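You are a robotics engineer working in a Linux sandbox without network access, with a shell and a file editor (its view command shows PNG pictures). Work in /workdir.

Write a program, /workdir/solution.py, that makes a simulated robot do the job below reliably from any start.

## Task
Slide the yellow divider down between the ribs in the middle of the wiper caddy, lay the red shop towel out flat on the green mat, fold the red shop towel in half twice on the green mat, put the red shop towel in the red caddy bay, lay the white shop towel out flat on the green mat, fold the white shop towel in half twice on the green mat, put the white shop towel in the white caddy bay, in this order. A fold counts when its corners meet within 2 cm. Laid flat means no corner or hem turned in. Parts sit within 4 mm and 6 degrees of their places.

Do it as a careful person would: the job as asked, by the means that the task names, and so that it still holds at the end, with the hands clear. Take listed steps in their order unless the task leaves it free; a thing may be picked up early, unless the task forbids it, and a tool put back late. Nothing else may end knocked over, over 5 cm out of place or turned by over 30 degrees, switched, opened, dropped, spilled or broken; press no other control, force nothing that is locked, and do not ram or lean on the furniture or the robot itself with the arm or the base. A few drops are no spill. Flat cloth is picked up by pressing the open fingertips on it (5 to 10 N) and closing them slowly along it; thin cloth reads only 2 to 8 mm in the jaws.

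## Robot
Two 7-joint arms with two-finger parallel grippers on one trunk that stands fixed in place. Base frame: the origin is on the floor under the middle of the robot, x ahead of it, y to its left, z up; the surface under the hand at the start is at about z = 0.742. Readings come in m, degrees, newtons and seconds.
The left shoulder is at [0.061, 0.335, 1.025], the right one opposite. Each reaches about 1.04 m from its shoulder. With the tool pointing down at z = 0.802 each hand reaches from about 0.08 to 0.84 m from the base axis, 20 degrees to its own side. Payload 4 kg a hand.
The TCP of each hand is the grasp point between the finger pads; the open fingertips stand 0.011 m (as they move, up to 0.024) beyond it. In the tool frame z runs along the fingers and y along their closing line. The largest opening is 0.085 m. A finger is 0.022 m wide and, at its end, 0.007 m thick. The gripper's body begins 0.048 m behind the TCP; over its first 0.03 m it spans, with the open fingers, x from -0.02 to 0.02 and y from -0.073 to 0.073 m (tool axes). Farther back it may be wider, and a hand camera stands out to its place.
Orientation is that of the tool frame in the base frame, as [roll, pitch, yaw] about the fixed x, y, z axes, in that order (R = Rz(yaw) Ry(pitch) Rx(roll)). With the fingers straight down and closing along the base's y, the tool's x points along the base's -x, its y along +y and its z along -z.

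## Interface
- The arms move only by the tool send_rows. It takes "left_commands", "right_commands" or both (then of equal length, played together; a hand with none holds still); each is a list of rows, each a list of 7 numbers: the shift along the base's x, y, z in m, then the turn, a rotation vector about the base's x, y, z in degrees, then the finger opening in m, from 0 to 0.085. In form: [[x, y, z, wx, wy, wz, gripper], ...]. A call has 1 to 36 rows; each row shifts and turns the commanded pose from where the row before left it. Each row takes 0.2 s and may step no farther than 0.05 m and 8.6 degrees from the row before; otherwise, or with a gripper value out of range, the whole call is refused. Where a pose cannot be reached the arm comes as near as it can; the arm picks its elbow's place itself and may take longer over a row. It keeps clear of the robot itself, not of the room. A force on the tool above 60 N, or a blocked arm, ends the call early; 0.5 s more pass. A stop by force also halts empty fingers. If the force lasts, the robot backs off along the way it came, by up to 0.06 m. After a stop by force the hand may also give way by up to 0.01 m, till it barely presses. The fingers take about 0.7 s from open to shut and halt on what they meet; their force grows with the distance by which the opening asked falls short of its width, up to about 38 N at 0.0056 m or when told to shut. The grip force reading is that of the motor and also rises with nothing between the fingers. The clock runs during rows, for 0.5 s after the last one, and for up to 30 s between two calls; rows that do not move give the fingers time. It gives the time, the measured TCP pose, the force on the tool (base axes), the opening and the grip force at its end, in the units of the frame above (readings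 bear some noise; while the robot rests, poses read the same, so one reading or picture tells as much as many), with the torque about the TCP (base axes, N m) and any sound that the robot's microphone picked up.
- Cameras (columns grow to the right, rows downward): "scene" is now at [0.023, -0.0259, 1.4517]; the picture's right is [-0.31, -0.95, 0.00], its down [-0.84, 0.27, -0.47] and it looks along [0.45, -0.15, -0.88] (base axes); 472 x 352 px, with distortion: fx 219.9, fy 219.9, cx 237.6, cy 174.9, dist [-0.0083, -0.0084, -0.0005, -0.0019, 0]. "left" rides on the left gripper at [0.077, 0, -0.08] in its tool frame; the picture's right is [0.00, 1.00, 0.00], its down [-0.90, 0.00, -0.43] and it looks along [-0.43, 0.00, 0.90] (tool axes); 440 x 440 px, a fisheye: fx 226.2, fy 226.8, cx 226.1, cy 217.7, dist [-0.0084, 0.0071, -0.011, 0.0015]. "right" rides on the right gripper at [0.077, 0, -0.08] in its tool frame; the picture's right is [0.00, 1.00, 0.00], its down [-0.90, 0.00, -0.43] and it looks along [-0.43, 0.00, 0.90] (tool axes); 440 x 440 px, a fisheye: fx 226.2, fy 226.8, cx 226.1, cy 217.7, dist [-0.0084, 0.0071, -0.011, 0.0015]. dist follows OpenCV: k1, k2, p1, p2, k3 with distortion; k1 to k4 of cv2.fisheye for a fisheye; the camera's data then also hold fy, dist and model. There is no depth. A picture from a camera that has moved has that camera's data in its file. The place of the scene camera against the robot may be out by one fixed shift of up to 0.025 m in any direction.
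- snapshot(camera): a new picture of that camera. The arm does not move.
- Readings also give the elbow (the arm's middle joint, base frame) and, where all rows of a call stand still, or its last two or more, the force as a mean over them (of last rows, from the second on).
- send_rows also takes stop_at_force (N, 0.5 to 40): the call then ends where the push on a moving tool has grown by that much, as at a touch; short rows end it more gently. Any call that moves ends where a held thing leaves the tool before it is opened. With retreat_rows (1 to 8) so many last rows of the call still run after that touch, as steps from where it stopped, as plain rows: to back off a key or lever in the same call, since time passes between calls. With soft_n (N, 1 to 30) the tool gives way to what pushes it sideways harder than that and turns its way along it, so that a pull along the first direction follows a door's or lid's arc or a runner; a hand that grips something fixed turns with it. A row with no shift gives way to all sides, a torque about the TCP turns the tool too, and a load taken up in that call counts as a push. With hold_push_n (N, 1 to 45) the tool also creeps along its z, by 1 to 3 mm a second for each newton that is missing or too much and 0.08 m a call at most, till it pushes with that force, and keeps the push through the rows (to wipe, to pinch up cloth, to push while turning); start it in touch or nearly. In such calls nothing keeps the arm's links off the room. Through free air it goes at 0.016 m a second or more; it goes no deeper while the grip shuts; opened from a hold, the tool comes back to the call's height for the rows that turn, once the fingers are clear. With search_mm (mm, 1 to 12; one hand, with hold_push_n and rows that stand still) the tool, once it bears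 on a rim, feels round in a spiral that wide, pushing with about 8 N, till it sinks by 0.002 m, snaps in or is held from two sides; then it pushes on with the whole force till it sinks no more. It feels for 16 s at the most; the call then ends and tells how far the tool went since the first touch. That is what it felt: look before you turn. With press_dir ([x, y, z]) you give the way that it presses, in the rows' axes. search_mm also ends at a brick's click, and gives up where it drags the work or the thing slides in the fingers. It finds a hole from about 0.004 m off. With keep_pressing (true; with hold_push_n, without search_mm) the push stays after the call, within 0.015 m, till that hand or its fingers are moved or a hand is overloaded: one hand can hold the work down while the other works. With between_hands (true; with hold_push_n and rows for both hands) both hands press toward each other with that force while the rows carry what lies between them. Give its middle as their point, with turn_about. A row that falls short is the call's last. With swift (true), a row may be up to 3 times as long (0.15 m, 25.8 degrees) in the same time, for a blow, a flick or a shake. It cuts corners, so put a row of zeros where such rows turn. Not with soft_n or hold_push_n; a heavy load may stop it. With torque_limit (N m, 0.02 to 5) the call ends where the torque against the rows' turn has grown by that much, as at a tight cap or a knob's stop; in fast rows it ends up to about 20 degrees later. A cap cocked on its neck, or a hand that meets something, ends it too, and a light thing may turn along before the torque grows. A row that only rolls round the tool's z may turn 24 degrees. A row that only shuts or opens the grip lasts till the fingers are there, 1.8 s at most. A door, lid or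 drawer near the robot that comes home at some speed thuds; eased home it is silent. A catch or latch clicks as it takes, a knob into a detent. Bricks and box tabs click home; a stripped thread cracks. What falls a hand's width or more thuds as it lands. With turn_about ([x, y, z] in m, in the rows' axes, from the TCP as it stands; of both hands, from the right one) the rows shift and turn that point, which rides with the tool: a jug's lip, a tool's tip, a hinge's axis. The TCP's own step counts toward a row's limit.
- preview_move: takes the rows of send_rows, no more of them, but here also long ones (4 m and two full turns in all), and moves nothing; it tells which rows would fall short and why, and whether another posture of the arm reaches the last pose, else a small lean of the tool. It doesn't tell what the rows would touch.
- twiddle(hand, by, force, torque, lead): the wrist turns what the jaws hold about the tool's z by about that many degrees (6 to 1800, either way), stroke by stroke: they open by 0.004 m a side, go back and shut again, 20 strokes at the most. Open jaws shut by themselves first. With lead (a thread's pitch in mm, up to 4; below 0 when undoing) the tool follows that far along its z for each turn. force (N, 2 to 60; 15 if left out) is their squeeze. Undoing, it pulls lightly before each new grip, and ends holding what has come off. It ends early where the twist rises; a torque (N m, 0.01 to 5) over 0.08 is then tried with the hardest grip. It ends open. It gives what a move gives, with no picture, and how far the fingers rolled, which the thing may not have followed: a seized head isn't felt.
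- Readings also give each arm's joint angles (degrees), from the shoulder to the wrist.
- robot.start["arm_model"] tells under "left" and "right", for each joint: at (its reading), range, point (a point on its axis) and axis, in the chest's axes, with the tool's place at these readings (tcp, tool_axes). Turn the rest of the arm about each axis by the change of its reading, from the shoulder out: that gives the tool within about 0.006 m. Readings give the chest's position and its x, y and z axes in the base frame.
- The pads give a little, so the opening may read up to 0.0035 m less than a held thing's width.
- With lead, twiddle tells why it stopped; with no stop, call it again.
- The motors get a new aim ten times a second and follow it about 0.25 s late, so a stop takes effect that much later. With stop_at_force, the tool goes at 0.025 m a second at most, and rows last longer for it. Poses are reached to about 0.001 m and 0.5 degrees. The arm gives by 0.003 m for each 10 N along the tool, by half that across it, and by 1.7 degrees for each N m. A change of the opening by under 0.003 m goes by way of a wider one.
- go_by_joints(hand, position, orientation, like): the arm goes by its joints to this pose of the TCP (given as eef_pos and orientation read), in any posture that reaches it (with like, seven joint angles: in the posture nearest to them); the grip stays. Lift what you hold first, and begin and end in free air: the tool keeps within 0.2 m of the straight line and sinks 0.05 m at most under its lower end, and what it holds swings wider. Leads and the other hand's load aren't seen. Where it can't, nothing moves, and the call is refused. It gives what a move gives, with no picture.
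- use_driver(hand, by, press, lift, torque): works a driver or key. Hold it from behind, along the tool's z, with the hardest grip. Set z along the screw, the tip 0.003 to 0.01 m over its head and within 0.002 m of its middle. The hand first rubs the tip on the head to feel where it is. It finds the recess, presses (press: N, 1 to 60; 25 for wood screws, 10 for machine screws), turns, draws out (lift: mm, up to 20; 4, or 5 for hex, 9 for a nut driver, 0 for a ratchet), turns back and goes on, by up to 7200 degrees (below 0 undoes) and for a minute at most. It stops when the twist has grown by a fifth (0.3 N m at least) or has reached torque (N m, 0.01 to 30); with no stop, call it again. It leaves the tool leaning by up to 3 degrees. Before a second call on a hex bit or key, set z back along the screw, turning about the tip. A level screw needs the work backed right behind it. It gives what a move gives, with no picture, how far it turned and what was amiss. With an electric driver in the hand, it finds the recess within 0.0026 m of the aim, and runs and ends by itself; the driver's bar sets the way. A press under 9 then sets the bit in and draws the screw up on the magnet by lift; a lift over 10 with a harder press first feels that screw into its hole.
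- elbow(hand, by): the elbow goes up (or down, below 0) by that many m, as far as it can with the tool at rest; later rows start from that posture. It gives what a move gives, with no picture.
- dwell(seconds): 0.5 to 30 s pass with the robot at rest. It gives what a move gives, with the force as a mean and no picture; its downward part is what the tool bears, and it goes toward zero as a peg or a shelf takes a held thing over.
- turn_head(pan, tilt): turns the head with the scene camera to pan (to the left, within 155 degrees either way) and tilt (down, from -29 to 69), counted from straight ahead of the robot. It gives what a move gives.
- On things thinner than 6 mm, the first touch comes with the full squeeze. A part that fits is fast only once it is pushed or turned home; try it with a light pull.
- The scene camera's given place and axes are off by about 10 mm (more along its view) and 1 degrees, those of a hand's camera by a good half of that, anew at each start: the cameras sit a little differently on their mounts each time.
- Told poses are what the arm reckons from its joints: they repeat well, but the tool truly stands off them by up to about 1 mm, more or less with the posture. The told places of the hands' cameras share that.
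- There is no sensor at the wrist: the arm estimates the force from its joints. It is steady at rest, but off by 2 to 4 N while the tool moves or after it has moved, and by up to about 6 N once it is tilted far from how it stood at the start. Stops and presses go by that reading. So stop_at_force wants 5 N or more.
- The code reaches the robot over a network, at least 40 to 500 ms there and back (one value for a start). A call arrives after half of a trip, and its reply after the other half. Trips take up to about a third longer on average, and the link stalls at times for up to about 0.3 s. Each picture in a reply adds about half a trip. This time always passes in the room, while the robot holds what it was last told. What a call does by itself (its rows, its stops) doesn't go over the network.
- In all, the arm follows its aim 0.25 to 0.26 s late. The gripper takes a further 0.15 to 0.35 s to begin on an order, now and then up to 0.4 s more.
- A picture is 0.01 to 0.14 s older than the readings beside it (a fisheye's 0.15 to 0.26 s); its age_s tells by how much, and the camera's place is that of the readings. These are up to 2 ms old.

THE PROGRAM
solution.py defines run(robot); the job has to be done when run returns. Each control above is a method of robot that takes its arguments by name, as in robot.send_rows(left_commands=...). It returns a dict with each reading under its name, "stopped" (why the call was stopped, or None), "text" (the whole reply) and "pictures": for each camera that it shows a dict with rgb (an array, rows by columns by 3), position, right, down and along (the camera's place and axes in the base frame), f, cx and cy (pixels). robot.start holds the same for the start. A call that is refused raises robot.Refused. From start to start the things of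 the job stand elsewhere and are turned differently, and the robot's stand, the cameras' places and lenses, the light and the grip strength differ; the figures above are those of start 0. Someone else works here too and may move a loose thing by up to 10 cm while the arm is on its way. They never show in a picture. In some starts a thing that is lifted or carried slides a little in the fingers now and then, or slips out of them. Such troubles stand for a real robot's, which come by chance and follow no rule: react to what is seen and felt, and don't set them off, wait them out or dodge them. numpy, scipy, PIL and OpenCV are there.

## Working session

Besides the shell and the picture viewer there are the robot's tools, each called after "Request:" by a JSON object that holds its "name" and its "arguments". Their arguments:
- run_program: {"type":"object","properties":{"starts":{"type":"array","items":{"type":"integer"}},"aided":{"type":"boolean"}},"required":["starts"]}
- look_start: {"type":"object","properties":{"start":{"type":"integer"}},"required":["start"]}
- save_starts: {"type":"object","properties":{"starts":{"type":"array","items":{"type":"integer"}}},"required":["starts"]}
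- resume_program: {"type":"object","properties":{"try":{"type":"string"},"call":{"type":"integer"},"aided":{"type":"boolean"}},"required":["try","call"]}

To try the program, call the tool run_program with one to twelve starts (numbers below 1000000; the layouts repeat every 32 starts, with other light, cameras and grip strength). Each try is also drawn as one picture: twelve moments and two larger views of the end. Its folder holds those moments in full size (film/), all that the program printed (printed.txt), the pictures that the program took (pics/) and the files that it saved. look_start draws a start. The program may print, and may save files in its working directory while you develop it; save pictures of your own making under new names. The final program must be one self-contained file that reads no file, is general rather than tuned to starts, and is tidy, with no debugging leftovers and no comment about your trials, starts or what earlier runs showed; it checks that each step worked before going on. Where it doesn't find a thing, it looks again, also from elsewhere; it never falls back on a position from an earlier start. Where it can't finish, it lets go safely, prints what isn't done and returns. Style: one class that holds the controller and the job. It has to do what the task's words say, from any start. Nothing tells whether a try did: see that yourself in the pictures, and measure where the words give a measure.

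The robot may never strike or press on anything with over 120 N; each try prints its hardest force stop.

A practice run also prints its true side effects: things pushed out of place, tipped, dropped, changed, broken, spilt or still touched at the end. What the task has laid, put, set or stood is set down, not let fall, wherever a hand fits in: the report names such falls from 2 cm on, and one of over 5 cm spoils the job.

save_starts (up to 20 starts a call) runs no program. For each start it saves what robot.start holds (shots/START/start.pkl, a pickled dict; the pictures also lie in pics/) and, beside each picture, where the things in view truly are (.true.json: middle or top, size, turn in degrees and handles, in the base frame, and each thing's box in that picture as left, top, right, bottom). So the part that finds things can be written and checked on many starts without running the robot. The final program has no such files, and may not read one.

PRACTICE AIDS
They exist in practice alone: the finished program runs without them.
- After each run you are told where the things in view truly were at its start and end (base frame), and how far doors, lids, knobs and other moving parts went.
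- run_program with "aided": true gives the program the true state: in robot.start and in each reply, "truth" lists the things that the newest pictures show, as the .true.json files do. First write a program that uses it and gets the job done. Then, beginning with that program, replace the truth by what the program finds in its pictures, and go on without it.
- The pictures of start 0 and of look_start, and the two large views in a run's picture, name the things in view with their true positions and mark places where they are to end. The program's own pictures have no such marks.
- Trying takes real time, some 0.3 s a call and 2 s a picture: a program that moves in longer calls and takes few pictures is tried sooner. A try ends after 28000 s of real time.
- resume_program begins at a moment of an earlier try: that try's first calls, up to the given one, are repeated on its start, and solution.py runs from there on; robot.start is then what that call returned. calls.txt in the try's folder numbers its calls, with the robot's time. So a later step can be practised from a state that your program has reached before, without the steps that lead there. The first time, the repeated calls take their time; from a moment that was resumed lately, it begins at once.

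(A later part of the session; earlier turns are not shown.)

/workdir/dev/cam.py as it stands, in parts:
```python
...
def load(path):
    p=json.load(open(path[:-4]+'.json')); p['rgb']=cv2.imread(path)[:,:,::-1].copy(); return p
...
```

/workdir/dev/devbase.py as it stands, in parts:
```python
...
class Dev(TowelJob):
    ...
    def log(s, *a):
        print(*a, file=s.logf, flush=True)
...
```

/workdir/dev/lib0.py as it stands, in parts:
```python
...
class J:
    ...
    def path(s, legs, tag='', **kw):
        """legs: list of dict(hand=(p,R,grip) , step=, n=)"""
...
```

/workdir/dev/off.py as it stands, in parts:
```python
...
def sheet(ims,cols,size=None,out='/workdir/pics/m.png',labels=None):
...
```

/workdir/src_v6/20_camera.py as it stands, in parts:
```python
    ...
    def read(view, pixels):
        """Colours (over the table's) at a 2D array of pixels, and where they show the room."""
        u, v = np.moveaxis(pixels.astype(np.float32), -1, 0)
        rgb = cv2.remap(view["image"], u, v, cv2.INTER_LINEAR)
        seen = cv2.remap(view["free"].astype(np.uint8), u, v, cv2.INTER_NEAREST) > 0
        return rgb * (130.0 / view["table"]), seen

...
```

View /workdir/pics/m.png

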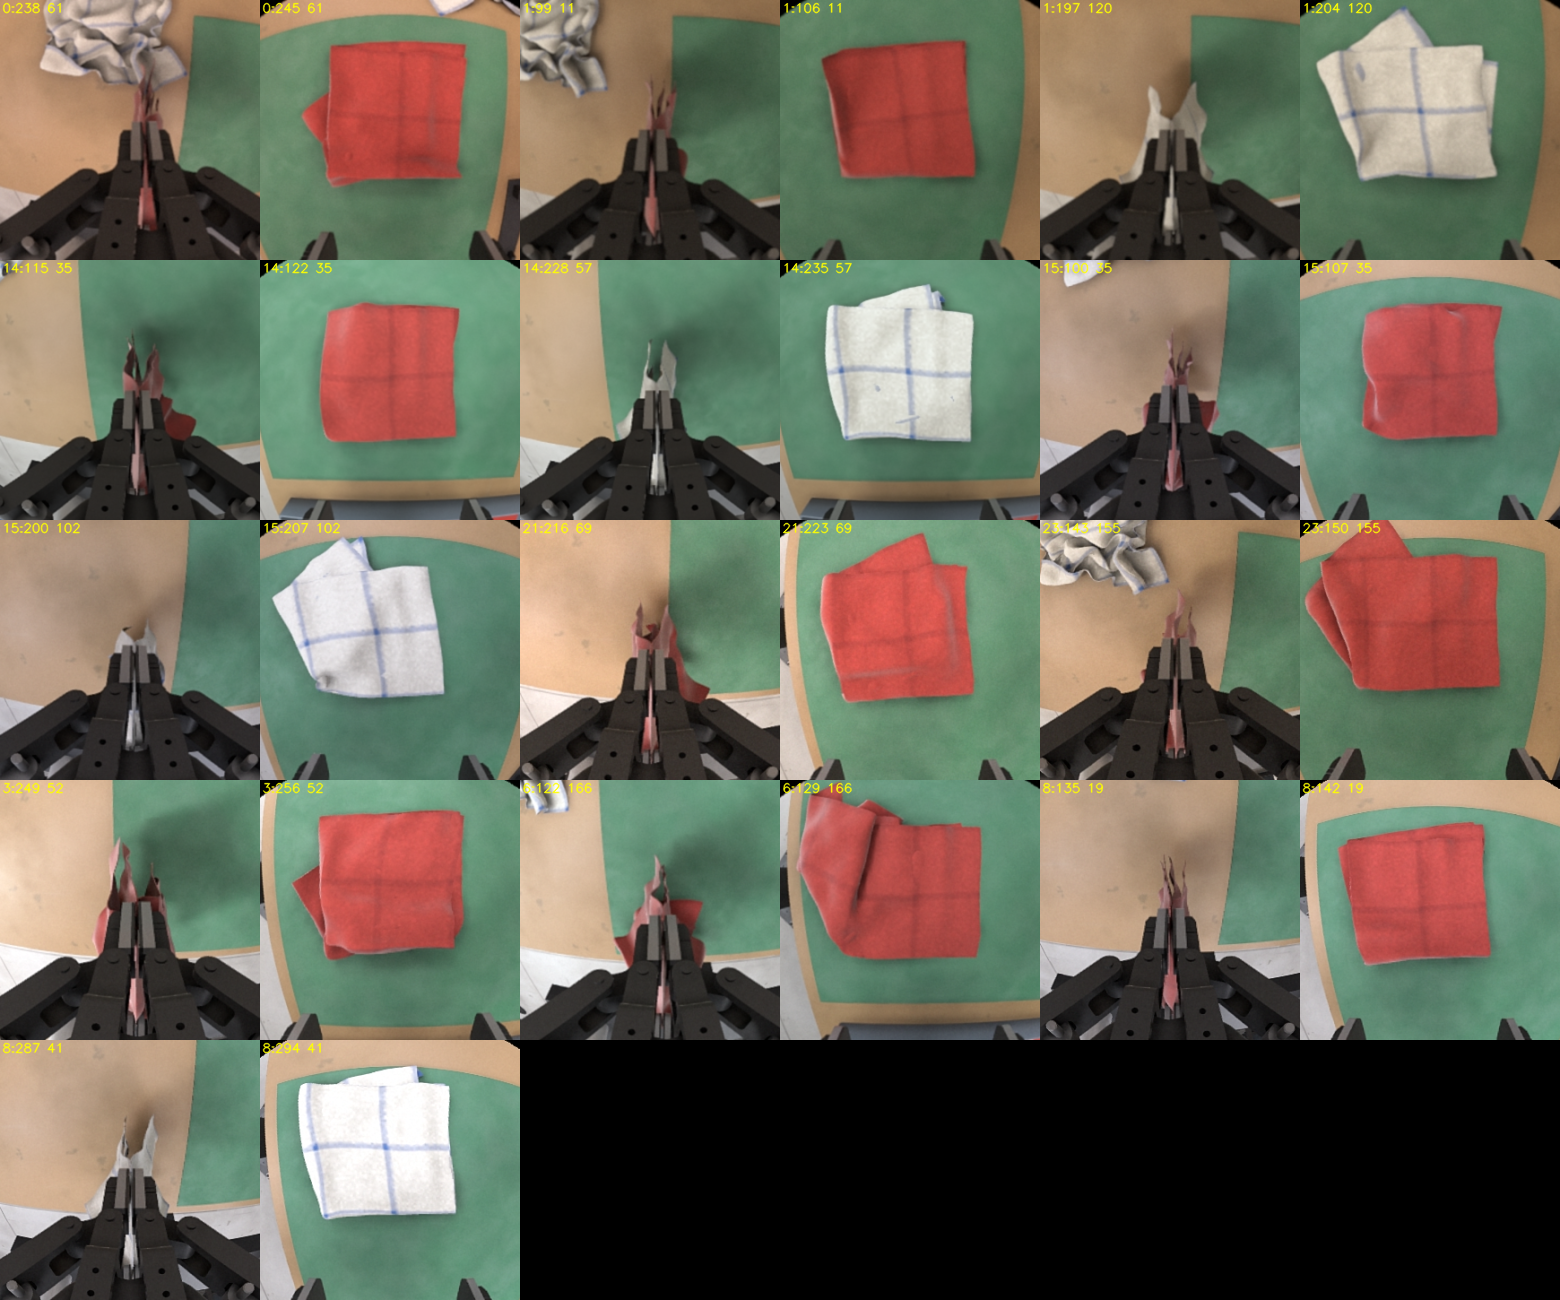

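```bash
cd /workdir && for s in 2 9 18 23; do echo == $s; awk '/DO insert_divider/{f=1} f{print} /TROUBLE in insert/{exit}' runs/070_start$s/log.txt | grep -v "shoot\|fly<look" | sed 's/j7=[-0-9]*//g' | cut -c1-200; done
```

```text
== 2
   DO insert_divider t 33.6
   DO locate_caddy t 33.6
   >> choose_hold(([ 0.8491 -0.0377  0.7744], [-0.04  0.01 91.22])) = (right, -106.7837, 54, 0.0000)
[23] t=45.0 fly<pick_divider | l11 [0.4495, 0.5503, 1.011] F=[-0.3, -0.1, -2.1] gap=85.1 g=0.0  | r11 [0.8369, -0.0377, 0.8529] F=[0.9, 0.1, -3.3] gap=45.2 g=0.0 
[25] t=46.1 pick_divider<insert_divider | r2 [0.8489, -0.0391, 0.8383] F=[0.7, -0.4, -2.4] gap=45.2 g=0.1 
[26] t=48.1 pick_divider<insert_divider | r7 [0.8486, -0.0392, 0.8079] F=[0.8, 1.2, -3.3] gap=45.2 g=0.0 
[27] t=49.7 pick_divider<insert_divider | r2 [0.8486, -0.0392, 0.8079] F=[0.6, 0.3, -3.3] gap=14.4 g=0.1 
[28] t=51.5 grip<pick_divider | r3 [0.8487, -0.0393, 0.8079] F=[1.1, 0.2, -1.9] gap=5.9 g=40.7 
[29] t=53.0 pick_divider<insert_divider | r5 [0.8481, -0.0388, 0.8629] F=[2.9, -0.2, -2.7] gap=5.9 g=40.9 
[31] t=56.9 line_up<wrapped | r14 [0.6203, -0.3754, 0.8647] F=[3.0, 1.0, -3.9] gap=5.9 g=40.7 
[32] t=58.0 line_up<wrapped | r3 [0.6204, -0.3756, 0.8558] F=[1.6, 0.4, -4.0] gap=5.9 g=41.1 
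[34] t=62.1 stand_divider<insert_divider | r12 [0.5824, -0.0894, 0.8809] F=[2.9, -0.1, -3.5] gap=0.0 g=31.6  !! stopped in row 12 (right hand): the held thing left the tool; the commanded pose is now 
[35] t=64.1 let_go<insert_divider | r3 [0.5825, -0.0895, 0.8809] F=[2.2, 0.6, -4.8] gap=40.0 g=0.0 
   TROUBLE in insert_divider stopped in row 12 (right hand): the held thing left the tool; the commanded pose is now the measured one
== 9
   DO insert_divider t 40.0
   DO locate_caddy t 40.0
   >> choose_hold(([ 0.7758 -0.0906  0.774 ], [ 0.5   0.01 92.43])) = (right, -90.5681, 30, 0.0000)
[23] t=52.4 fly<pick_divider | l7 [0.4494, 0.5504, 1.0136] F=[0.2, -0.7, 0.0] gap=85.2 g=0.0  | r7 [0.7636, -0.0893, 0.8466] F=[3.7, 1.4, 0.5] gap=45.1 g=0.0 
[25] t=54.4 pick_divider<insert_divider | r2 [0.776, -0.0906, 0.8312] F=[3.5, 0.4, -0.4] gap=45.1 g=0.1 
[26] t=56.7 pick_divider<insert_divider | r7 [0.7758, -0.0903, 0.8015] F=[1.3, 2.2, 0.0] gap=45.1 g=0.0 
[27] t=58.6 pick_divider<insert_divider | r2 [0.7762, -0.0903, 0.8021] F=[1.8, 1.7, -0.4] gap=13.9 g=0.1 
[28] t=60.5 grip<pick_divider | r3 [0.7758, -0.0902, 0.8012] F=[1.6, 2.0, -0.2] gap=6.0 g=25.5 
[29] t=62.4 pick_divider<insert_divider | r5 [0.7738, -0.0906, 0.8574] F=[3.2, 1.9, -1.5] gap=6.0 g=25.3 
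[31] t=67.3 line_up<wrapped | r12 [0.5698, -0.3761, 0.8574] F=[1.7, 0.8, 0.3] gap=0.0 g=20.7  !! stopped in row 12 (right hand): the held thing left the tool; the commanded pose is now the measured on
[32] t=69.4 let_go<insert_divider | r3 [0.5698, -0.376, 0.8573] F=[1.9, 0.8, 0.3] gap=40.0 g=0.2 
   TROUBLE in insert_divider stopped in row 12 (right hand): the held thing left the tool; the commanded pose is now the measured one
== 18
   DO insert_divider t 37.9
   DO locate_caddy t 37.9
   >> choose_hold(([ 0.7992 -0.2707  0.7741], [ 0.24  0.03 83.75])) = (right, -99.2524, 30, 0.0000)
[23] t=49.0 fly<pick_divider | l8 [0.4498, 0.551, 1.0131] F=[1.1, -0.9, -0.5] gap=85.1 g=0.1  | r8 [0.7873, -0.2672, 0.8458] F=[1.3, 0.5, -0.1] gap=45.2 g=0.0 
[25] t=50.5 pick_divider<insert_divider | r2 [0.7978, -0.2708, 0.8308] F=[-0.6, 2.0, 1.0] gap=45.2 g=0.1 
[26] t=52.4 pick_divider<insert_divider | r6 [0.7995, -0.2713, 0.8007] F=[-0.1, -0.2, 1.0] gap=45.2 g=0.1 
[27] t=54.1 pick_divider<insert_divider | r2 [0.7994, -0.2711, 0.8006] F=[0.3, -0.2, 1.0] gap=14.4 g=0.0 
[28] t=56.0 grip<pick_divider | r3 [0.7995, -0.2711, 0.8006] F=[0.4, -0.1, 0.7] gap=5.9 g=34.2 
[29] t=57.8 pick_divider<insert_divider | r5 [0.7952, -0.271, 0.8564] F=[0.7, 0.0, -2.2] gap=5.9 g=33.8 
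[31] t=61.0 line_up<wrapped | r12 [0.6377, -0.4514, 0.8572] F=[-1.8, -2.6, -0.2] gap=0.0 g=25.4  !! stopped in row 10 (right hand): the held thing left the tool; the commanded pose is now the measured
[32] t=62.9 let_go<insert_divider | r3 [0.6391, -0.4471, 0.8577] F=[-1.1, 0.2, -1.2] gap=40.0 g=0.0 
   TROUBLE in insert_divider stopped in row 10 (right hand): the held thing left the tool; the commanded pose is now the measured one
== 23
   DO insert_divider t 37.9
   DO locate_caddy t 37.9
   >> choose_hold(([ 0.7564 -0.2628  0.774 ], [-0.    0.02 92.32])) = (right, -87.6805, 0, 0.0000)
[23] t=48.8 fly<pick_divider | l7 [0.4503, 0.5504, 1.0112] F=[0.9, 1.0, 0.3] gap=85.3 g=0.1  | r7 [0.7444, -0.2596, 0.8393] F=[2.0, -0.3, 0.9] gap=45.2 g=0.0 
[25] t=50.2 pick_divider<insert_divider | r2 [0.7557, -0.2635, 0.824] F=[-0.2, 1.0, -0.4] gap=45.2 g=0.0 
[26] t=52.4 pick_divider<insert_divider | r7 [0.7557, -0.2635, 0.7939] F=[0.3, 0.0, -0.9] gap=45.2 g=0.0 
[27] t=54.0 pick_divider<insert_divider | r2 [0.7558, -0.2635, 0.7943] F=[0.0, -0.2, 0.0] gap=14.4 g=0.1 
[28] t=55.6 grip<pick_divider | r3 [0.7558, -0.2635, 0.7943] F=[0.2, -0.2, -1.0] gap=6.0 g=30.0 
[29] t=57.3 pick_divider<insert_divider | r5 [0.7564, -0.2628, 0.8503] F=[-0.8, -0.2, -0.8] gap=6.0 g=29.8 
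   DO level_divider t 57.3
[31] t=60.8 stand_divider<level_divider | r11 [0.482, -0.2413, 0.868] F=[0.9, -0.5, -0.8] gap=6.0 g=30.0 
[32] t=65.1 stand_divider<level_divider | r18 [0.4825, -0.2413, 0.7925] F=[0.1, 1.7, -1.4] gap=6.0 g=29.9  !! stopped in row 18 (right hand): the force on the tool changed by as much as was asked; the
[33] t=67.0 stand_divider<level_divider | r4 [0.4825, -0.2413, 0.7924] F=[-0.1, 1.1, 0.6] gap=12.0 g=0.1 
[34] t=67.9 stand_divider<level_divider | r1 [0.4827, -0.2402, 0.7923] F=[1.4, 1.1, 1.1] gap=12.0 g=0.0 
[35] t=69.5 grip<level_divider | r3 [0.4826, -0.2403, 0.7921] F=[1.8, -0.5, 0.1] gap=6.0 g=29.7 
[36] t=70.8 level_divider<f | r3 [0.4818, -0.2406, 0.8469] F=[-0.5, 0.1, -1.7] gap=6.0 g=29.3 
[38] t=74.1 line_up<wrapped | r10 [0.5199, -0.5267, 0.8504] F=[0.3, 0.4, -2.1] gap=6.0 g=30.2 
[39] t=75.4 line_up<wrapped | r3 [0.5193, -0.5259, 0.8428] F=[0.8, 1.6, -3.2] gap=6.0 g=29.7 
[41] t=77.0 line_up<wrapped | r1 [0.5198, -0.5274, 0.8425] F=[1.2, 0.5, -1.3] gap=6.0 g=29.7 
   >> line_up(right, 0, 0.0000, -0.0003, 0.0000) = True
[42] t=79.9 slide_in<wrapped | r11 [0.5204, -0.5266, 0.8258] F=[-0.2, 1.6, 4.2] gap=6.0 g=29.6 
[44] t=82.4 slide_in<wrapped | r9 [0.5199, -0.526, 0.8132] F=[-0.1, 1.0, 0.5] gap=6.0 g=29.8  !! stopped in row 6 (right hand): the force on the tool changed by as much as was asked; the commanded pos
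[45] t=84.1 slide_in<wrapped | r5 [0.5195, -0.5273, 0.8509] F=[0.8, 1.2, -1.9] gap=6.0 g=29.7 
   >> slide_in(right, 0, 0.0000, -0.0003) = False
[46] t=85.0 line_up<wrapped | r1 [0.5197, -0.5272, 0.8506] F=[0.5, 0.9, -2.2] gap=6.0 g=29.5 
[47] t=86.2 line_up<wrapped | r3 [0.5198, -0.5272, 0.843] F=[1.3, 1.3, -0.2] gap=6.0 g=29.8 
   >> line_up(right, 0, 0.0000, -0.0003, 0.0000) = False
   DO level_divider t 86.2
[49] t=90.0 stand_divider<level_divider | r12 [0.4827, -0.2419, 0.8676] F=[1.8, 0.1, -1.5] gap=6.0 g=29.5 
[50] t=94.4 stand_divider<level_divider | r18 [0.4836, -0.2423, 0.7904] F=[2.0, 0.3, 1.9] gap=6.0 g=30.1  !! stopped in row 18 (right hand): the force on the tool changed by as much as was asked; the 
[51] t=96.0 stand_divider<level_divider | r4 [0.4828, -0.242, 0.7904] F=[-0.1, 0.3, -0.9] gap=12.0 g=0.0 
[52] t=96.9 stand_divider<level_divider | r1 [0.4817, -0.2403, 0.7928] F=[1.6, 0.5, -0.4] gap=12.0 g=0.0 
[53] t=98.7 grip<level_divider | r3 [0.4816, -0.2402, 0.7926] F=[0.4, -1.0, -0.3] gap=6.0 g=29.6 
[54] t=100.0 level_divider<f | r3 [0.4815, -0.2402, 0.8468] F=[0.8, 1.1, -1.4] gap=6.0 g=29.4 
[56] t=102.9 line_up<wrapped | r10 [0.5061, -0.4371, 0.8496] F=[0.3, -3.0, 0.4] gap=0.0 g=25.5  !! stopped in row 9 (right hand): the held thing left the tool; the commanded pose is now the measured o
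[57] t=104.8 let_go<insert_divider | r3 [0.5071, -0.4331, 0.8502] F=[0.2, 1.3, -1.1] gap=40.0 g=0.0 
   TROUBLE in insert_divider stopped in row 9 (right hand): the held thing left the tool; the commanded pose is now the measured one
```

```bash
cd /workdir && for s in 0 1 3 6 8 14 15 21; do echo == $s; awk '/DO insert_divider/{f=1} f{print} /DO spread/{exit}' runs/070_start$s/log.txt | grep ">>\|DO \|TROUBLE\|grip<" | sed 's/j7=[-0-9]*//g; s/(<[^=]*=/ =/; s/choose_hold(.*) = /hold /; s/\[.*grip<\([a-z_]*\).*gap=/grip \1 /; s/   >> //; s/   DO //' | cut -c1-70 | uniq | tr '\n' ';'; echo; done
```

```text
== 0
insert_divider t 36.2;locate_caddy t 36.2;hold (right, -83.9263, 0, 0.0000);grip pick_divider 5.9 g=36.5 ;line_up(right, 0, 0.0000, -0.0012, 0.0000) = True;slide_in(right, 0, 0.0000, -0.0012) = False;line_up(right, 0, 0.0000, -0.0012, 0.0000) = False;level_divider t 70.7;grip level_divider 5.9 g=36.2 ;line_up(right, 0, 0.0000, -0.0000, 0.0007) = True;slide_in(right, 0, 0.0000, -0.0000) = False;line_up(right, 0, 0.0000, -0.0000, -0.0007) = True;slide_in(right, 0, 0.0000, -0.0000) = False;line_up(right, 0, 0.0000, -0.0000, 0.0014) = False;level_divider t 107.3;grip level_divider 5.9 g=36.7 ;line_up(right, 0, 0.0000, 0.0061, -0.0014) = True;slide_in(right, 0, 0.0000, 0.0061) = False;line_up(right, 0, 0.0000, 0.0061, 0.0000) = False;   TROUBLE in insert_divider the divider did not go between the ribs;withdraw t 150.5;insert_divider t 155.7;locate_caddy t 155.7;hold (right, -89.5265, 0, 0.0000);grip pick_divider 5.9 g=36.5 ;line_up(right, 0, 0.0000, -0.0014, 0.0000) = True;slide_in(right, 0, 0.0000, -0.0014) = False;line_up(right, 0, 0.0000, -0.0014, 0.0000) = False;level_divider t 192.2;grip level_divider 5.9 g=36.5 ;line_up(right, 0, 0.0000, 0.0053, 0.0007) = False;level_divider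 t 210.0;grip level_divider 5.9 g=36.5 ;line_up(right, 0, 0.0000, 0.0033, -0.0007) = True;slide_in(right, 0, 0.0000, 0.0033) = False;line_up(right, 0, 0.0000, 0.0033, 0.0014) = False;level_divider t 241.0;grip level_divider 5.9 g=36.2 ;line_up(right, 0, 0.0000, 0.0045, -0.0014) = False;level_divider t 259.9;grip level_divider 5.9 g=36.9 ;line_up(right, 0, 0.0000, 0.0041, 0.0000) = True;slide_in(right, 0, 0.0000, 0.0041) = True;divider_is_seated() = True;spread t 296.2;
== 1
insert_divider t 34.0;locate_caddy t 34.0;hold (right, -91.0344, 15, 0.0000);grip pick_divider 5.9 g=42.5 ;line_up(right, 15, 0.0000, -0.0006, 0.0000) = True;slide_in(right, 15, 0.0000, -0.0006) = True;divider_is_seated() = True;spread t 72.8;
== 3
insert_divider t 43.7;locate_caddy t 43.7;hold (left, 111.6705, 54, 0.0000);grip pick_divider 6.0 g=43.9 ;   TROUBLE in insert_divider the caddy's labels were not seen well;withdraw t 89.1;insert_divider t 95.8;locate_caddy t 95.8;hold (right, -89.5386, 0, 0.0000);grip pick_divider 6.0 g=43.1 ;level_divider t 126.9;grip level_divider 6.0 g=43.4 ;line_up(right, 0, 0.0000, 0.0002, 0.0000) = True;slide_in(right, 0, 0.0000, 0.0002) = True;divider_is_seated() = True;spread t 163.5;
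== 6
insert_divider t 53.9;locate_caddy t 53.9;hold (right, -101.7775, 47, 0.0000);grip pick_divider 5.9 g=22.1 ;line_up(right, 47, 0.0000, 0.0004, 0.0000) = True;slide_in(right, 47, 0.0000, 0.0004) = False;line_up(right, 47, 0.0000, 0.0004, 0.0000) = False;level_divider t 93.6;grip level_divider 5.9 g=22.4 ;line_up(right, 47, 0.0000, -0.0012, 0.0007) = True;slide_in(right, 47, 0.0000, -0.0012) = True;divider_is_seated() = True;spread t 131.2;
== 8
insert_divider t 36.2;locate_caddy t 36.2;hold (right, -110.0282, 54, 0.0000);grip pick_divider 6.1 g=6.9 ;grip pick_divider 16.0 g=0.0 ;grip pick_divider 6.1 g=25.1 ;level_divider t 68.5;grip level_divider 6.1 g=25.4 ;   TROUBLE in insert_divider the caddy's labels were not seen well;withdraw t 98.7;insert_divider t 103.2;locate_caddy t 103.2;hold (right, -89.7144, 0, 0.0000);grip pick_divider 6.1 g=24.9 ;line_up(right, 0, 0.0000, 0.0003, 0.0000) = True;slide_in(right, 0, 0.0000, 0.0003) = True;divider_is_seated() = True;spread t 149.6;
== 14
insert_divider t 43.9;locate_caddy t 43.9;hold (right, -103.9084, 30, 0.0000);grip pick_divider 6.0 g=32.8 ;line_up(right, 30, 0.0000, 0.0008, 0.0000) = True;slide_in(right, 30, 0.0000, 0.0008) = True;divider_is_seated() = True;spread t 81.1;
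== 15
insert_divider t 34.5;locate_caddy t 34.5;hold (right, -114.5294, 15, 0.0000);grip pick_divider 6.0 g=38.6 ;line_up(right, 15, 0.0000, 0.0009, 0.0000) = True;slide_in(right, 15, 0.0000, 0.0009) = True;divider_is_seated() = True;spread t 74.5;
== 21
insert_divider t 39.5;locate_caddy t 39.5;hold (left, 112.7693, 54, 0.0500);grip pick_divider 6.0 g=36.1 ;line_up(left, 54, 0.0500, -0.0025, 0.0000) = True;slide_in(left, 54, 0.0500, -0.0025) = True;divider_is_seated() = True;spread t 92.1;
```

```bash
cd /workdir && cat > dev/dv.py <<'E'
import sys,re; sys.path.insert(0,'/workdir/dev')
from off import *
ims=[];lab=[]
for d in sys.argv[2:]:
    d='/workdir/runs/'+d
    L=open(d+'/log.txt').read().split('\n'); k=[i for i,l in enumerate(L) if 'TROUBLE in insert' in l][0]
    ns_=[int(re.match(r'\[(\d+)\]',l)[1]) for l in L[k:] if ' shoot ' in l][:int(sys.argv[1])]
    for n in ns_:
        v=pickle.load(open(glob.glob(f'{d}/v{n:04d}_*')[0],'rb')); ims.append(np.asarray(v['rgb'])[:330,55:385]); lab.append(d.split('start')[-1]+':'+str(n))
        print(lab[-1],{a:b for a,b in v['truth']['yellow divider'].items() if a not in('box','name','size')})
sheet(ims,int(sys.argv[1]),labels=lab)
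E
python3 dev/dv.py 4 070_start2 070_start9 070_start18 070_start23
```

```text
2:39 {'centre': [0.595, -0.199, 0.796], 'yaw': -90.0, 'tilt': 15, 'foot_top_z': [0.742, 0.85]}
2:41 {'centre': [0.595, -0.199, 0.796], 'yaw': -90.0, 'tilt': 15, 'foot_top_z': [0.742, 0.85]}
2:43 {'centre': [0.595, -0.199, 0.796], 'yaw': -90.0, 'tilt': 15, 'foot_top_z': [0.742, 0.85]}
2:45 {'centre': [0.595, -0.199, 0.796], 'yaw': -90.0, 'tilt': 15, 'foot_top_z': [0.742, 0.85]}
9:36 {'centre': [0.594, -0.344, 0.772], 'yaw': -89.0, 'tilt': 90, 'foot_top_z': [0.744, 0.8]}
9:38 {'centre': [0.594, -0.344, 0.772], 'yaw': -89.0, 'tilt': 90, 'foot_top_z': [0.744, 0.8]}
9:40 {'centre': [0.594, -0.344, 0.772], 'yaw': -89.0, 'tilt': 90, 'foot_top_z': [0.744, 0.8]}
9:42 {'centre': [0.594, -0.344, 0.772], 'yaw': -89.0, 'tilt': 90, 'foot_top_z': [0.744, 0.8]}
18:36 {'centre': [0.692, -0.409, 0.779], 'yaw': -100.0, 'tilt': 93, 'foot_top_z': [0.742, 0.816]}
18:38 {'centre': [0.692, -0.409, 0.779], 'yaw': -100.0, 'tilt': 93, 'foot_top_z': [0.742, 0.816]}
18:40 {'centre': [0.692, -0.409, 0.779], 'yaw': -100.0, 'tilt': 93, 'foot_top_z': [0.742, 0.816]}
18:42 {'centre': [0.692, -0.409, 0.779], 'yaw': -100.0, 'tilt': 93, 'foot_top_z': [0.742, 0.816]}
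23:61 {'centre': [0.491, -0.31, 0.772], 'yaw': -90.0, 'tilt': 0, 'foot_top_z': [0.742, 0.802]}
23:63 {'centre': [0.491, -0.31, 0.772], 'yaw': -90.0, 'tilt': 0, 'foot_top_z': [0.742, 0.802]}
23:65 {'centre': [0.491, -0.31, 0.772], 'yaw': -90.0, 'tilt': 0, 'foot_top_z': [0.742, 0.802]}
23:67 {'centre': [0.491, -0.31, 0.772], 'yaw': -90.0, 'tilt': 0, 'foot_top_z': [0.742, 0.802]}
```

View /workdir/pics/m.png

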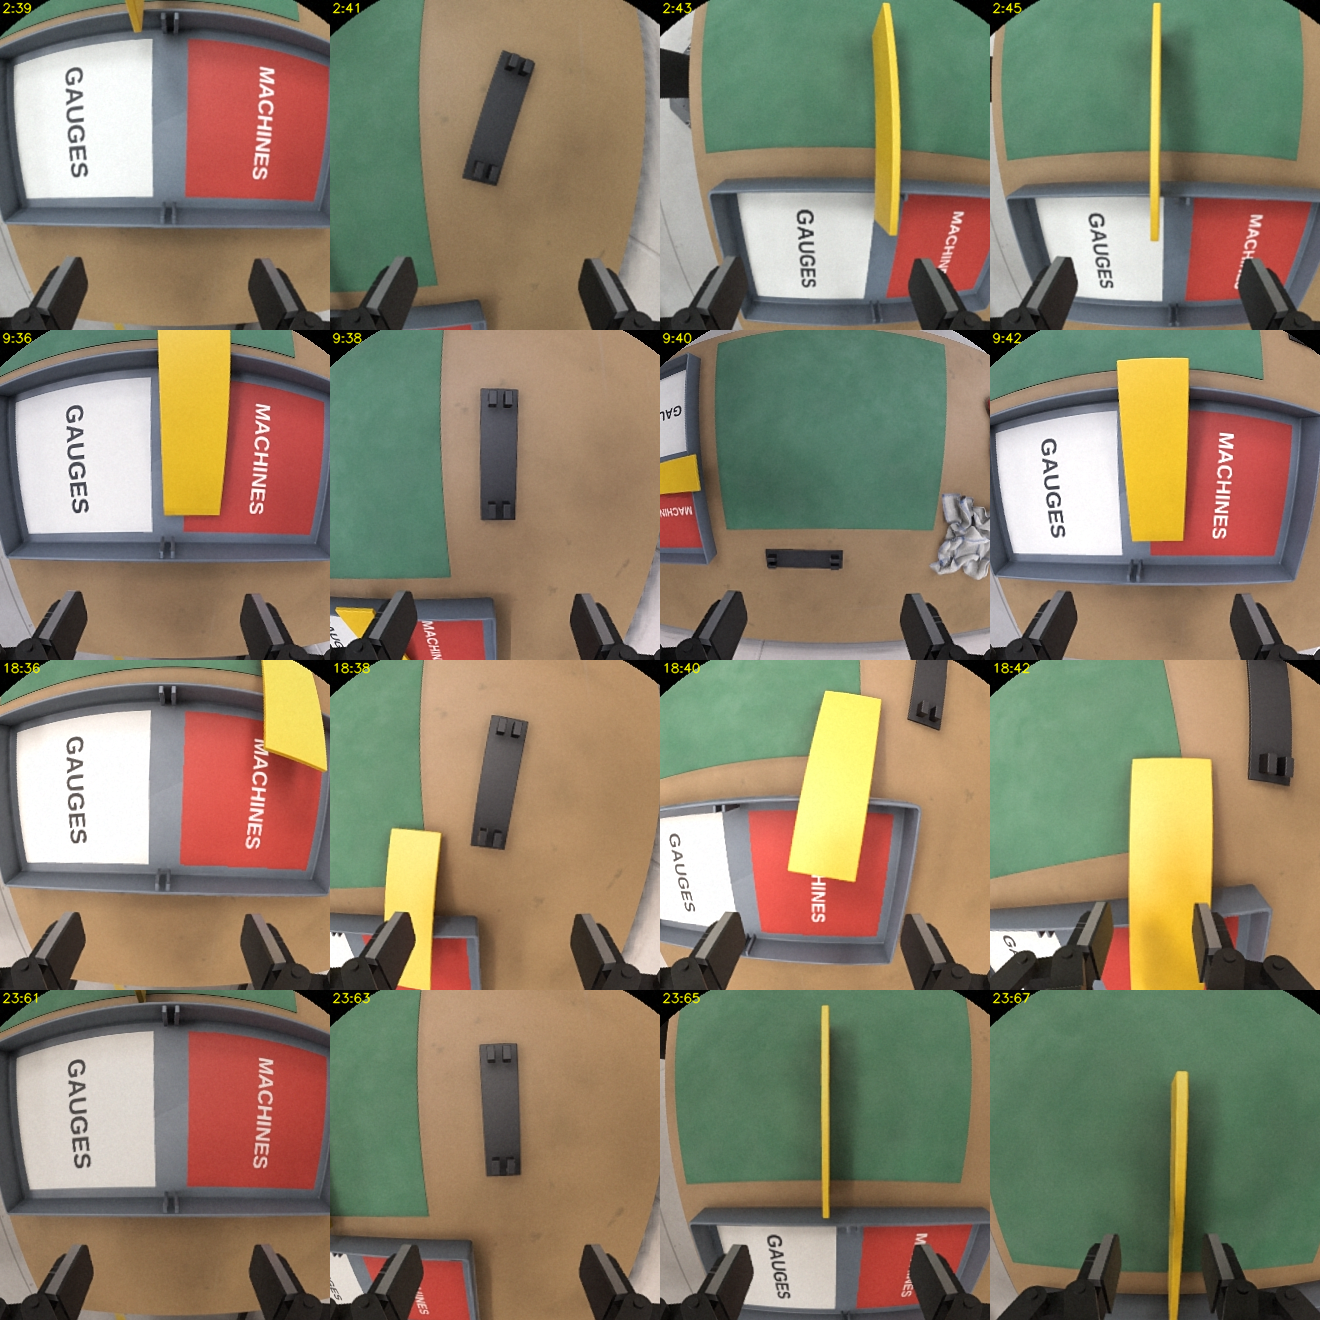

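```bash
cd /workdir && grep "^\[132\]" runs/070_start3/log.txt | cut -c1-700; grep -h "^\[9[2-7]\]" runs/070_start1/log.txt | cut -c1-220; echo; for s in 0 1 3 6 8 14 15 21 23; do echo -n "$s: "; grep "DO hang\|DO drag\|DO shake\|DO pull\|DO spread\|unevenness\|PHASE flat" runs/070_start$s/log.txt | sed 's/   DO hang_and_lay.*/H/; s/   DO drag.*/D/; s/   DO shake.*/S/; s/   DO pull.*/P/; s/   DO spread t/\n   [/; s/   unevenness = \([0-9]*\..\).*/\1/; s/   PHASE flat \([a-z]*\) t \([0-9]*\).*/\1 \2]/' | uniq | tr '\n' ' '; echo; done; grep -h "PHASE flat" runs/070_*/log.txt | cut -c10-; grep -h "VAR\|PHASE F2\|PHASE taken\|PHASE lifted\|PHASE hung\|PHASE in \|PHASE stowed\|PHASE smooth" runs/070_start{1,8,14,15}/log.txt | cut -c4-125
```

```text
[132] t=330.3 carry<carry | l20 [0.4923, -0.0386, 0.9092] F=[3.5, -0.7, 0.4] gap=1.6 g=45.2 j7=133 | r20 [0.6096, -0.0299, 0.9101] F=[-3.3, 0.3, -0.2] gap=2.4 g=44.6 j7=-17 !! left hand out of reach, approached as far as the arm can: row 10 (row 10: the arm would meet the other arm; short by 0.004 m and 0.0 degrees)
[92] shoot right look
[93] t=218.9 fly<pinch | l18 [0.4891, -0.0585, 0.8293] F=[0.1, -0.8, 0.8] gap=45.2 g=0.1 j7=137 | r18 [0.6059, -0.0587, 0.8262] F=[-0.1, 1.3, 2.8] gap=45.2 g=0.1 j7=-21
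[94] shoot left still_there
[95] t=221.0 pinch<halve | l6 [0.4889, -0.058, 0.7701] F=[0.1, 0.6, 1.2] gap=45.2 g=0.1 j7=136 | r6 [0.6058, -0.0589, 0.7657] F=[0.5, 0.8, 2.0] gap=45.2 g=0.1 j7=-20
[96] t=230.8 squeeze<pinch | l13 [0.4934, -0.0592, 0.7696] F=[-0.7, 5.6, 25.8] gap=2.6 g=43.7 j7=135 | r13 [0.6114, -0.0561, 0.7675] F=[-0.4, -2.3, 26.6] gap=5.6 g=8.0 j7=-20
[97] t=232.3 let_go<squeeze | l2 [0.4886, -0.0575, 0.7749] F=[0.4, 1.8, 1.1] gap=2.3 g=44.0 j7=135 | r2 [0.6057, -0.0584, 0.7712] F=[-0.3, 0.6, 0.3] gap=2.3 g=43.8 j7=-20

0:     [ 296.2 22.5 D 10.6 H 2.4 H 0.8 red 408] 0.8     [ 494.1 14.5 S 13.5 H 15.7 H 15.1 H 15.9 H 15.1 S 14.4 H 17.1 H 12.2 H 
1:     [ 72.8 22.3 D 7.7 H 3.2 H 0.7 red 176] 0.7     [ 306.9 28.8 D 4.3 H 2.0 H 0.7 P 0.7 white 434] 0.7     [ 516.8 13.6 H 14.8 H 15.5 H 13.4 H 12.1 H 11.6 H 12.4 H 
3:     [ 163.5 27.3 D 8.5 H 1.3 H 0.8 red 271] 0.8     [ 339.1 17.7 S 17.3 S 17.9 S 11.1 H 11.9 H 8.9 H 1.0 H 0.7 P 1.0 red 626] 1.0     [ 705.5 15.0 S 12.2 H 15.0 H 
6:     [ 131.2 27.8 D 8.0 H 2.3 H 0.7 P 1.0 red 262] 1.0     [ 349.8 13.6 H 15.5 H 13.6 H 14.4 H 16.9 H 14.8 H 14.5 S 13.8 H 13.8 H 13.5 H 17.9 H 
8:     [ 149.6 20.6 D 8.3 H 4.9 H 0.6 red 264] 0.6     [ 402.9 25.6 D 7.7 H 1.3 H 1.1 H 1.1 H 1.6 H 1.1 H 0.8 P 0.9 white 681] 0.9     [ 762.9 14.3 S 
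14:     [ 81.1 26.0 D 10.7 H 8.7 H 1.2 H 0.9 red 228] 0.9     [ 353.7 32.9 D 32.8 D 32.9 D 7.7 H 2.0 H 0.5 P 0.6 white 505] 0.6     [ 586.9 14.1 S 15.2 S 12.9 H 12.6 H 10.0 H 3.7 H 
15:     [ 74.5 22.1 D 8.5 H 1.7 H 0.7 red 187] 0.7     [ 318.6 27.0 D 27.0 D 7.5 H 3.3 H 0.6 white 441] 0.6     [ 518.4 14.1 S 13.4 H 14.6 H 14.4 H 11.6 H 7.5 H 7.1 H 
21:     [ 92.1 27.7 D 8.3 H 13.3 H 5.9 H 3.4 H 2.5 H 1.6 H 1.6 H 1.7 H 1.1 H 1.1 H 0.9 P 1.0 red 567] 1.0     [ 650.1 14.5 S 15.3 H 14.5 H 13.6 H 
23:     [ 150.4 19.5 D 7.5 H 1.3 H 0.7 red 255] 0.7     [ 341.8 12.4 H 13.9 H 14.2 H 10.5 H 3.1 H 2.4 H 2.3 H 2.3 H 2.5 H 2.2 H 2.1 H 2.3 H 
flat red t 408.2 sides [299. 288. 290. 298.] diag [419. 412.] z [1. 1. 3. 3.] top 0.749 open 0.99
flat red t 176.8 sides [302. 294. 292. 300.] diag [426. 414.] z [1. 1. 1. 4.] top 0.75 open 0.99
flat white t 434.4 sides [291. 296. 297. 299.] diag [416. 421.] z [1. 4. 1. 2.] top 0.75 open 0.98
flat red t 228.5 sides [299. 295. 292. 297.] diag [421. 415.] z [1. 1. 1. 3.] top 0.758 open 0.97
flat white t 505.8 sides [298. 300. 293. 295.] diag [416. 423.] z [5. 1. 1. 1.] top 0.751 open 1.0
flat red t 187.1 sides [301. 297. 294. 291.] diag [424. 413.] z [1. 1. 1. 3.] top 0.752 open 0.99
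flat white t 441.6 sides [294. 294. 295. 301.] diag [419. 418.] z [1. 1. 1. 1.] top 0.75 open 1.0
flat red t 567.2 sides [292. 298. 292. 296.] diag [414. 419.] z [1. 9. 3. 1.] top 0.752 open 0.97
flat red t 255.7 sides [301. 290. 297. 299.] diag [423. 417.] z [1. 1. 1. 2.] top 0.751 open 1.0
flat red t 271.4 sides [302. 294. 291. 296.] diag [421. 414.] z [1. 1. 1. 3.] top 0.75 open 1.0
flat red t 626.4 sides [299. 292. 295. 291.] diag [412. 421.] z [1. 1. 1. 1.] top 0.755 open 0.97
flat red t 262.5 sides [295. 287. 301. 295.] diag [411. 422.] z [1. 1. 4. 4.] top 0.75 open 0.98
flat red t 264.4 sides [299. 291. 294. 294.] diag [421. 413.] z [1. 1. 3. 3.] top 0.75 open 0.98
flat white t 681.7 sides [293. 298. 297. 296.] diag [416. 421.] z [1. 1. 1. 6.] top 0.75 open 0.98
PHASE F2 max 11 x [-5.  3. -1.  4.] y [ 2. -4. -0.  2.] z [2. 2. 7. 4.] at [589.  22.] top 0.784 open 0.27 gap 85.1 85.1
VAR {'STOW_ASIDE': 0.025, 'STOW_DRIFT': 1.1}
PHASE taken max 10 x [-6.  3. -1.  3.] y [ 2. -3. -2.  4.] z [2. 2. 7. 4.] at [584.  27.] top 0.781 open 0.24 gap 85.1 6.3
PHASE lifted max 40 x [  1.   6. -15.   9.] y [ -6. -16.  16.   5.] z [33. 35. 47. 29.] at [597. -31.] top 0.927 open 0.1 
PHASE hung max 38 x [  0.   4. -13.   9.] y [ -6. -13.  19.   0.] z [30. 33. 43. 26.] at [ 695. -286.] top 0.924 open 0.09
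PHASE in max 18 x [-0. -2. -6.  8.] y [ 0.  1. -6.  5.] z [ 4.  3. 10.  5.] at [ 702. -350.] top 0.774 open 0.24 gap 85.1 
PHASE stowed max 18 x [-1. -2. -5.  8.] y [ 0.  1. -6.  5.] z [ 4.  3. 10.  5.] at [ 702. -350.] top 0.774 open 0.24 gap 8
VAR stroke 25
PHASE smoothed max 12 x [-2. -3. -1.  6.] y [ 1.  1. -4.  2.] z [ 3.  3. 12.  4.] at [ 700. -329.] top 0.771 open 0.25 gap
PHASE F2 max 120 x [-45.  53.  35. -42.] y [ 32. -36. -20.  24.] z [1. 1. 1. 4.] at [553.  38.] top 0.772 open 0.31 gap 85
PHASE F2 max 19 x [-4. -6.  4.  6.] y [  6.   2. -12.   4.] z [2. 1. 6. 2.] at [583. -14.] top 0.765 open 0.27 gap 85.1 85
VAR {'STOW_ASIDE': 0.0, 'STOW_DRIFT': 1.5}
PHASE taken max 19 x [-4. -5.  4.  5.] y [  6.   1. -11.   4.] z [2. 1. 6. 2.] at [581.  -9.] top 0.774 open 0.24 gap 85.1
PHASE lifted max 46 x [-5. -8.  6.  7.] y [-3. -6. 10. -0.] z [17. 13. 54. 32.] at [562. -55.] top 0.933 open 0.09 gap 85.
PHASE hung max 45 x [-4. -8.  8.  4.] y [-2. -5.  9. -3.] z [16. 12. 52. 31.] at [ 768. -368.] top 0.932 open 0.09 gap 85.
PHASE in max 32 x [-6. -9.  7.  9.] y [  8.  10. -16.  -2.] z [17. 17.  8. 12.] at [ 777. -436.] top 0.783 open 0.25 gap 8
PHASE stowed max 31 x [-6. -9.  6.  8.] y [  8.   9. -16.  -2.] z [17. 17.  8. 11.] at [ 777. -436.] top 0.769 open 0.27 g
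VAR stroke 25
PHASE smoothed max 25 x [-6. -9.  7.  8.] y [ 4.  4. -8.  1.] z [27. 23. 10. 17.] at [ 780. -431.] top 0.769 open 0.27 gap
PHASE F2 max 41 x [-11.  13.  17. -19.] y [ 2. -6. -8. 12.] z [2. 1. 1. 6.] at [580.  -3.] top 0.768 open 0.29 gap 85.1 85
PHASE F2 max 35 x [-14. -15.  11.  19.] y [ 2. -4.  0.  2.] z [2. 1. 4. 1.] at [589.  24.] top 0.767 open 0.27 gap 85.3 85
VAR {'STOW_ASIDE': 0.0, 'STOW_DRIFT': 1.5}
PHASE taken max 34 x [-14. -15.  10.  18.] y [ 1. -5.  0.  4.] z [2. 1. 4. 1.] at [578.  34.] top 0.772 open 0.23 gap 85.3
PHASE lifted max 43 x [  6.   2. -14.   6.] y [-18. -21.  19.  20.] z [28. 28. 30. 26.] at [578. -22.] top 0.921 open 0.09
PHASE hung max 35 x [  3.  -0. -12.  10.] y [-14. -17.  14.  16.] z [29. 28. 28. 25.] at [ 723. -176.] top 0.921 open 0.09
PHASE in max 24 x [  0.   2. -13.  10.] y [-1. -3.  2.  3.] z [ 4.  3. 10.  5.] at [ 733. -243.] top 0.777 open 0.24 gap 8
PHASE stowed max 24 x [  0.   3. -13.  10.] y [-2. -3.  2.  3.] z [ 4.  3. 10.  5.] at [ 733. -243.] top 0.771 open 0.25 g
VAR stroke 0
PHASE smoothed max 24 x [ -0.   3. -12.  10.] y [-1. -2.  1.  2.] z [ 3.  3. 14.  4.] at [ 735. -229.] top 0.769 open 0.26
PHASE F2 max 57 x [-10.  18.  20. -28.] y [  2. -13. -10.  21.] z [ 8.  1.  1. 10.] at [578.  29.] top 0.77 open 0.29 gap 
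PHASE F2 max 35 x [ -9. -14.   4.  20.] y [ 2. -5. -0.  4.] z [2. 1. 6. 1.] at [591.  24.] top 0.775 open 0.26 gap 85.3 84
VAR {'STOW_ASIDE': 0.025, 'STOW_DRIFT': 1.1}
PHASE taken max 36 x [-10. -16.   6.  20.] y [ 2. -4. -2.  4.] z [2. 1. 5. 1.] at [592.  28.] top 0.776 open 0.24 gap 85.3
PHASE lifted max 35 x [-4. -6. -6. 16.] y [ -5. -16.  16.   4.] z [32. 32. 45. 31.] at [598. -36.] top 0.922 open 0.1 gap 
PHASE hung max 32 x [-2. -5. -6. 14.] y [ -2. -12.  16.  -1.] z [32. 31. 46. 30.] at [ 735. -328.] top 0.923 open 0.09 gap
PHASE in max 22 x [-4. -6. -4. 14.] y [ 2.  2. -8.  4.] z [4. 3. 8. 3.] at [ 741. -398.] top 0.776 open 0.24 gap 85.3 2.4
PHASE stowed max 21 x [-4. -6. -4. 14.] y [ 2.  1. -7.  3.] z [4. 3. 8. 3.] at [ 741. -397.] top 0.775 open 0.25 gap 85.3 
VAR stroke 0
PHASE smoothed max 20 x [-4. -7. -3. 13.] y [ 2.  0. -4.  2.] z [3. 2. 9. 3.] at [ 741. -378.] top 0.774 open 0.25 gap 85.
PHASE F2 max 102 x [-26.  30.  44. -48.] y [ 18. -21. -19.  22.] z [7. 1. 1. 1.] at [528.  40.] top 0.78 open 0.3 gap 85.3
```

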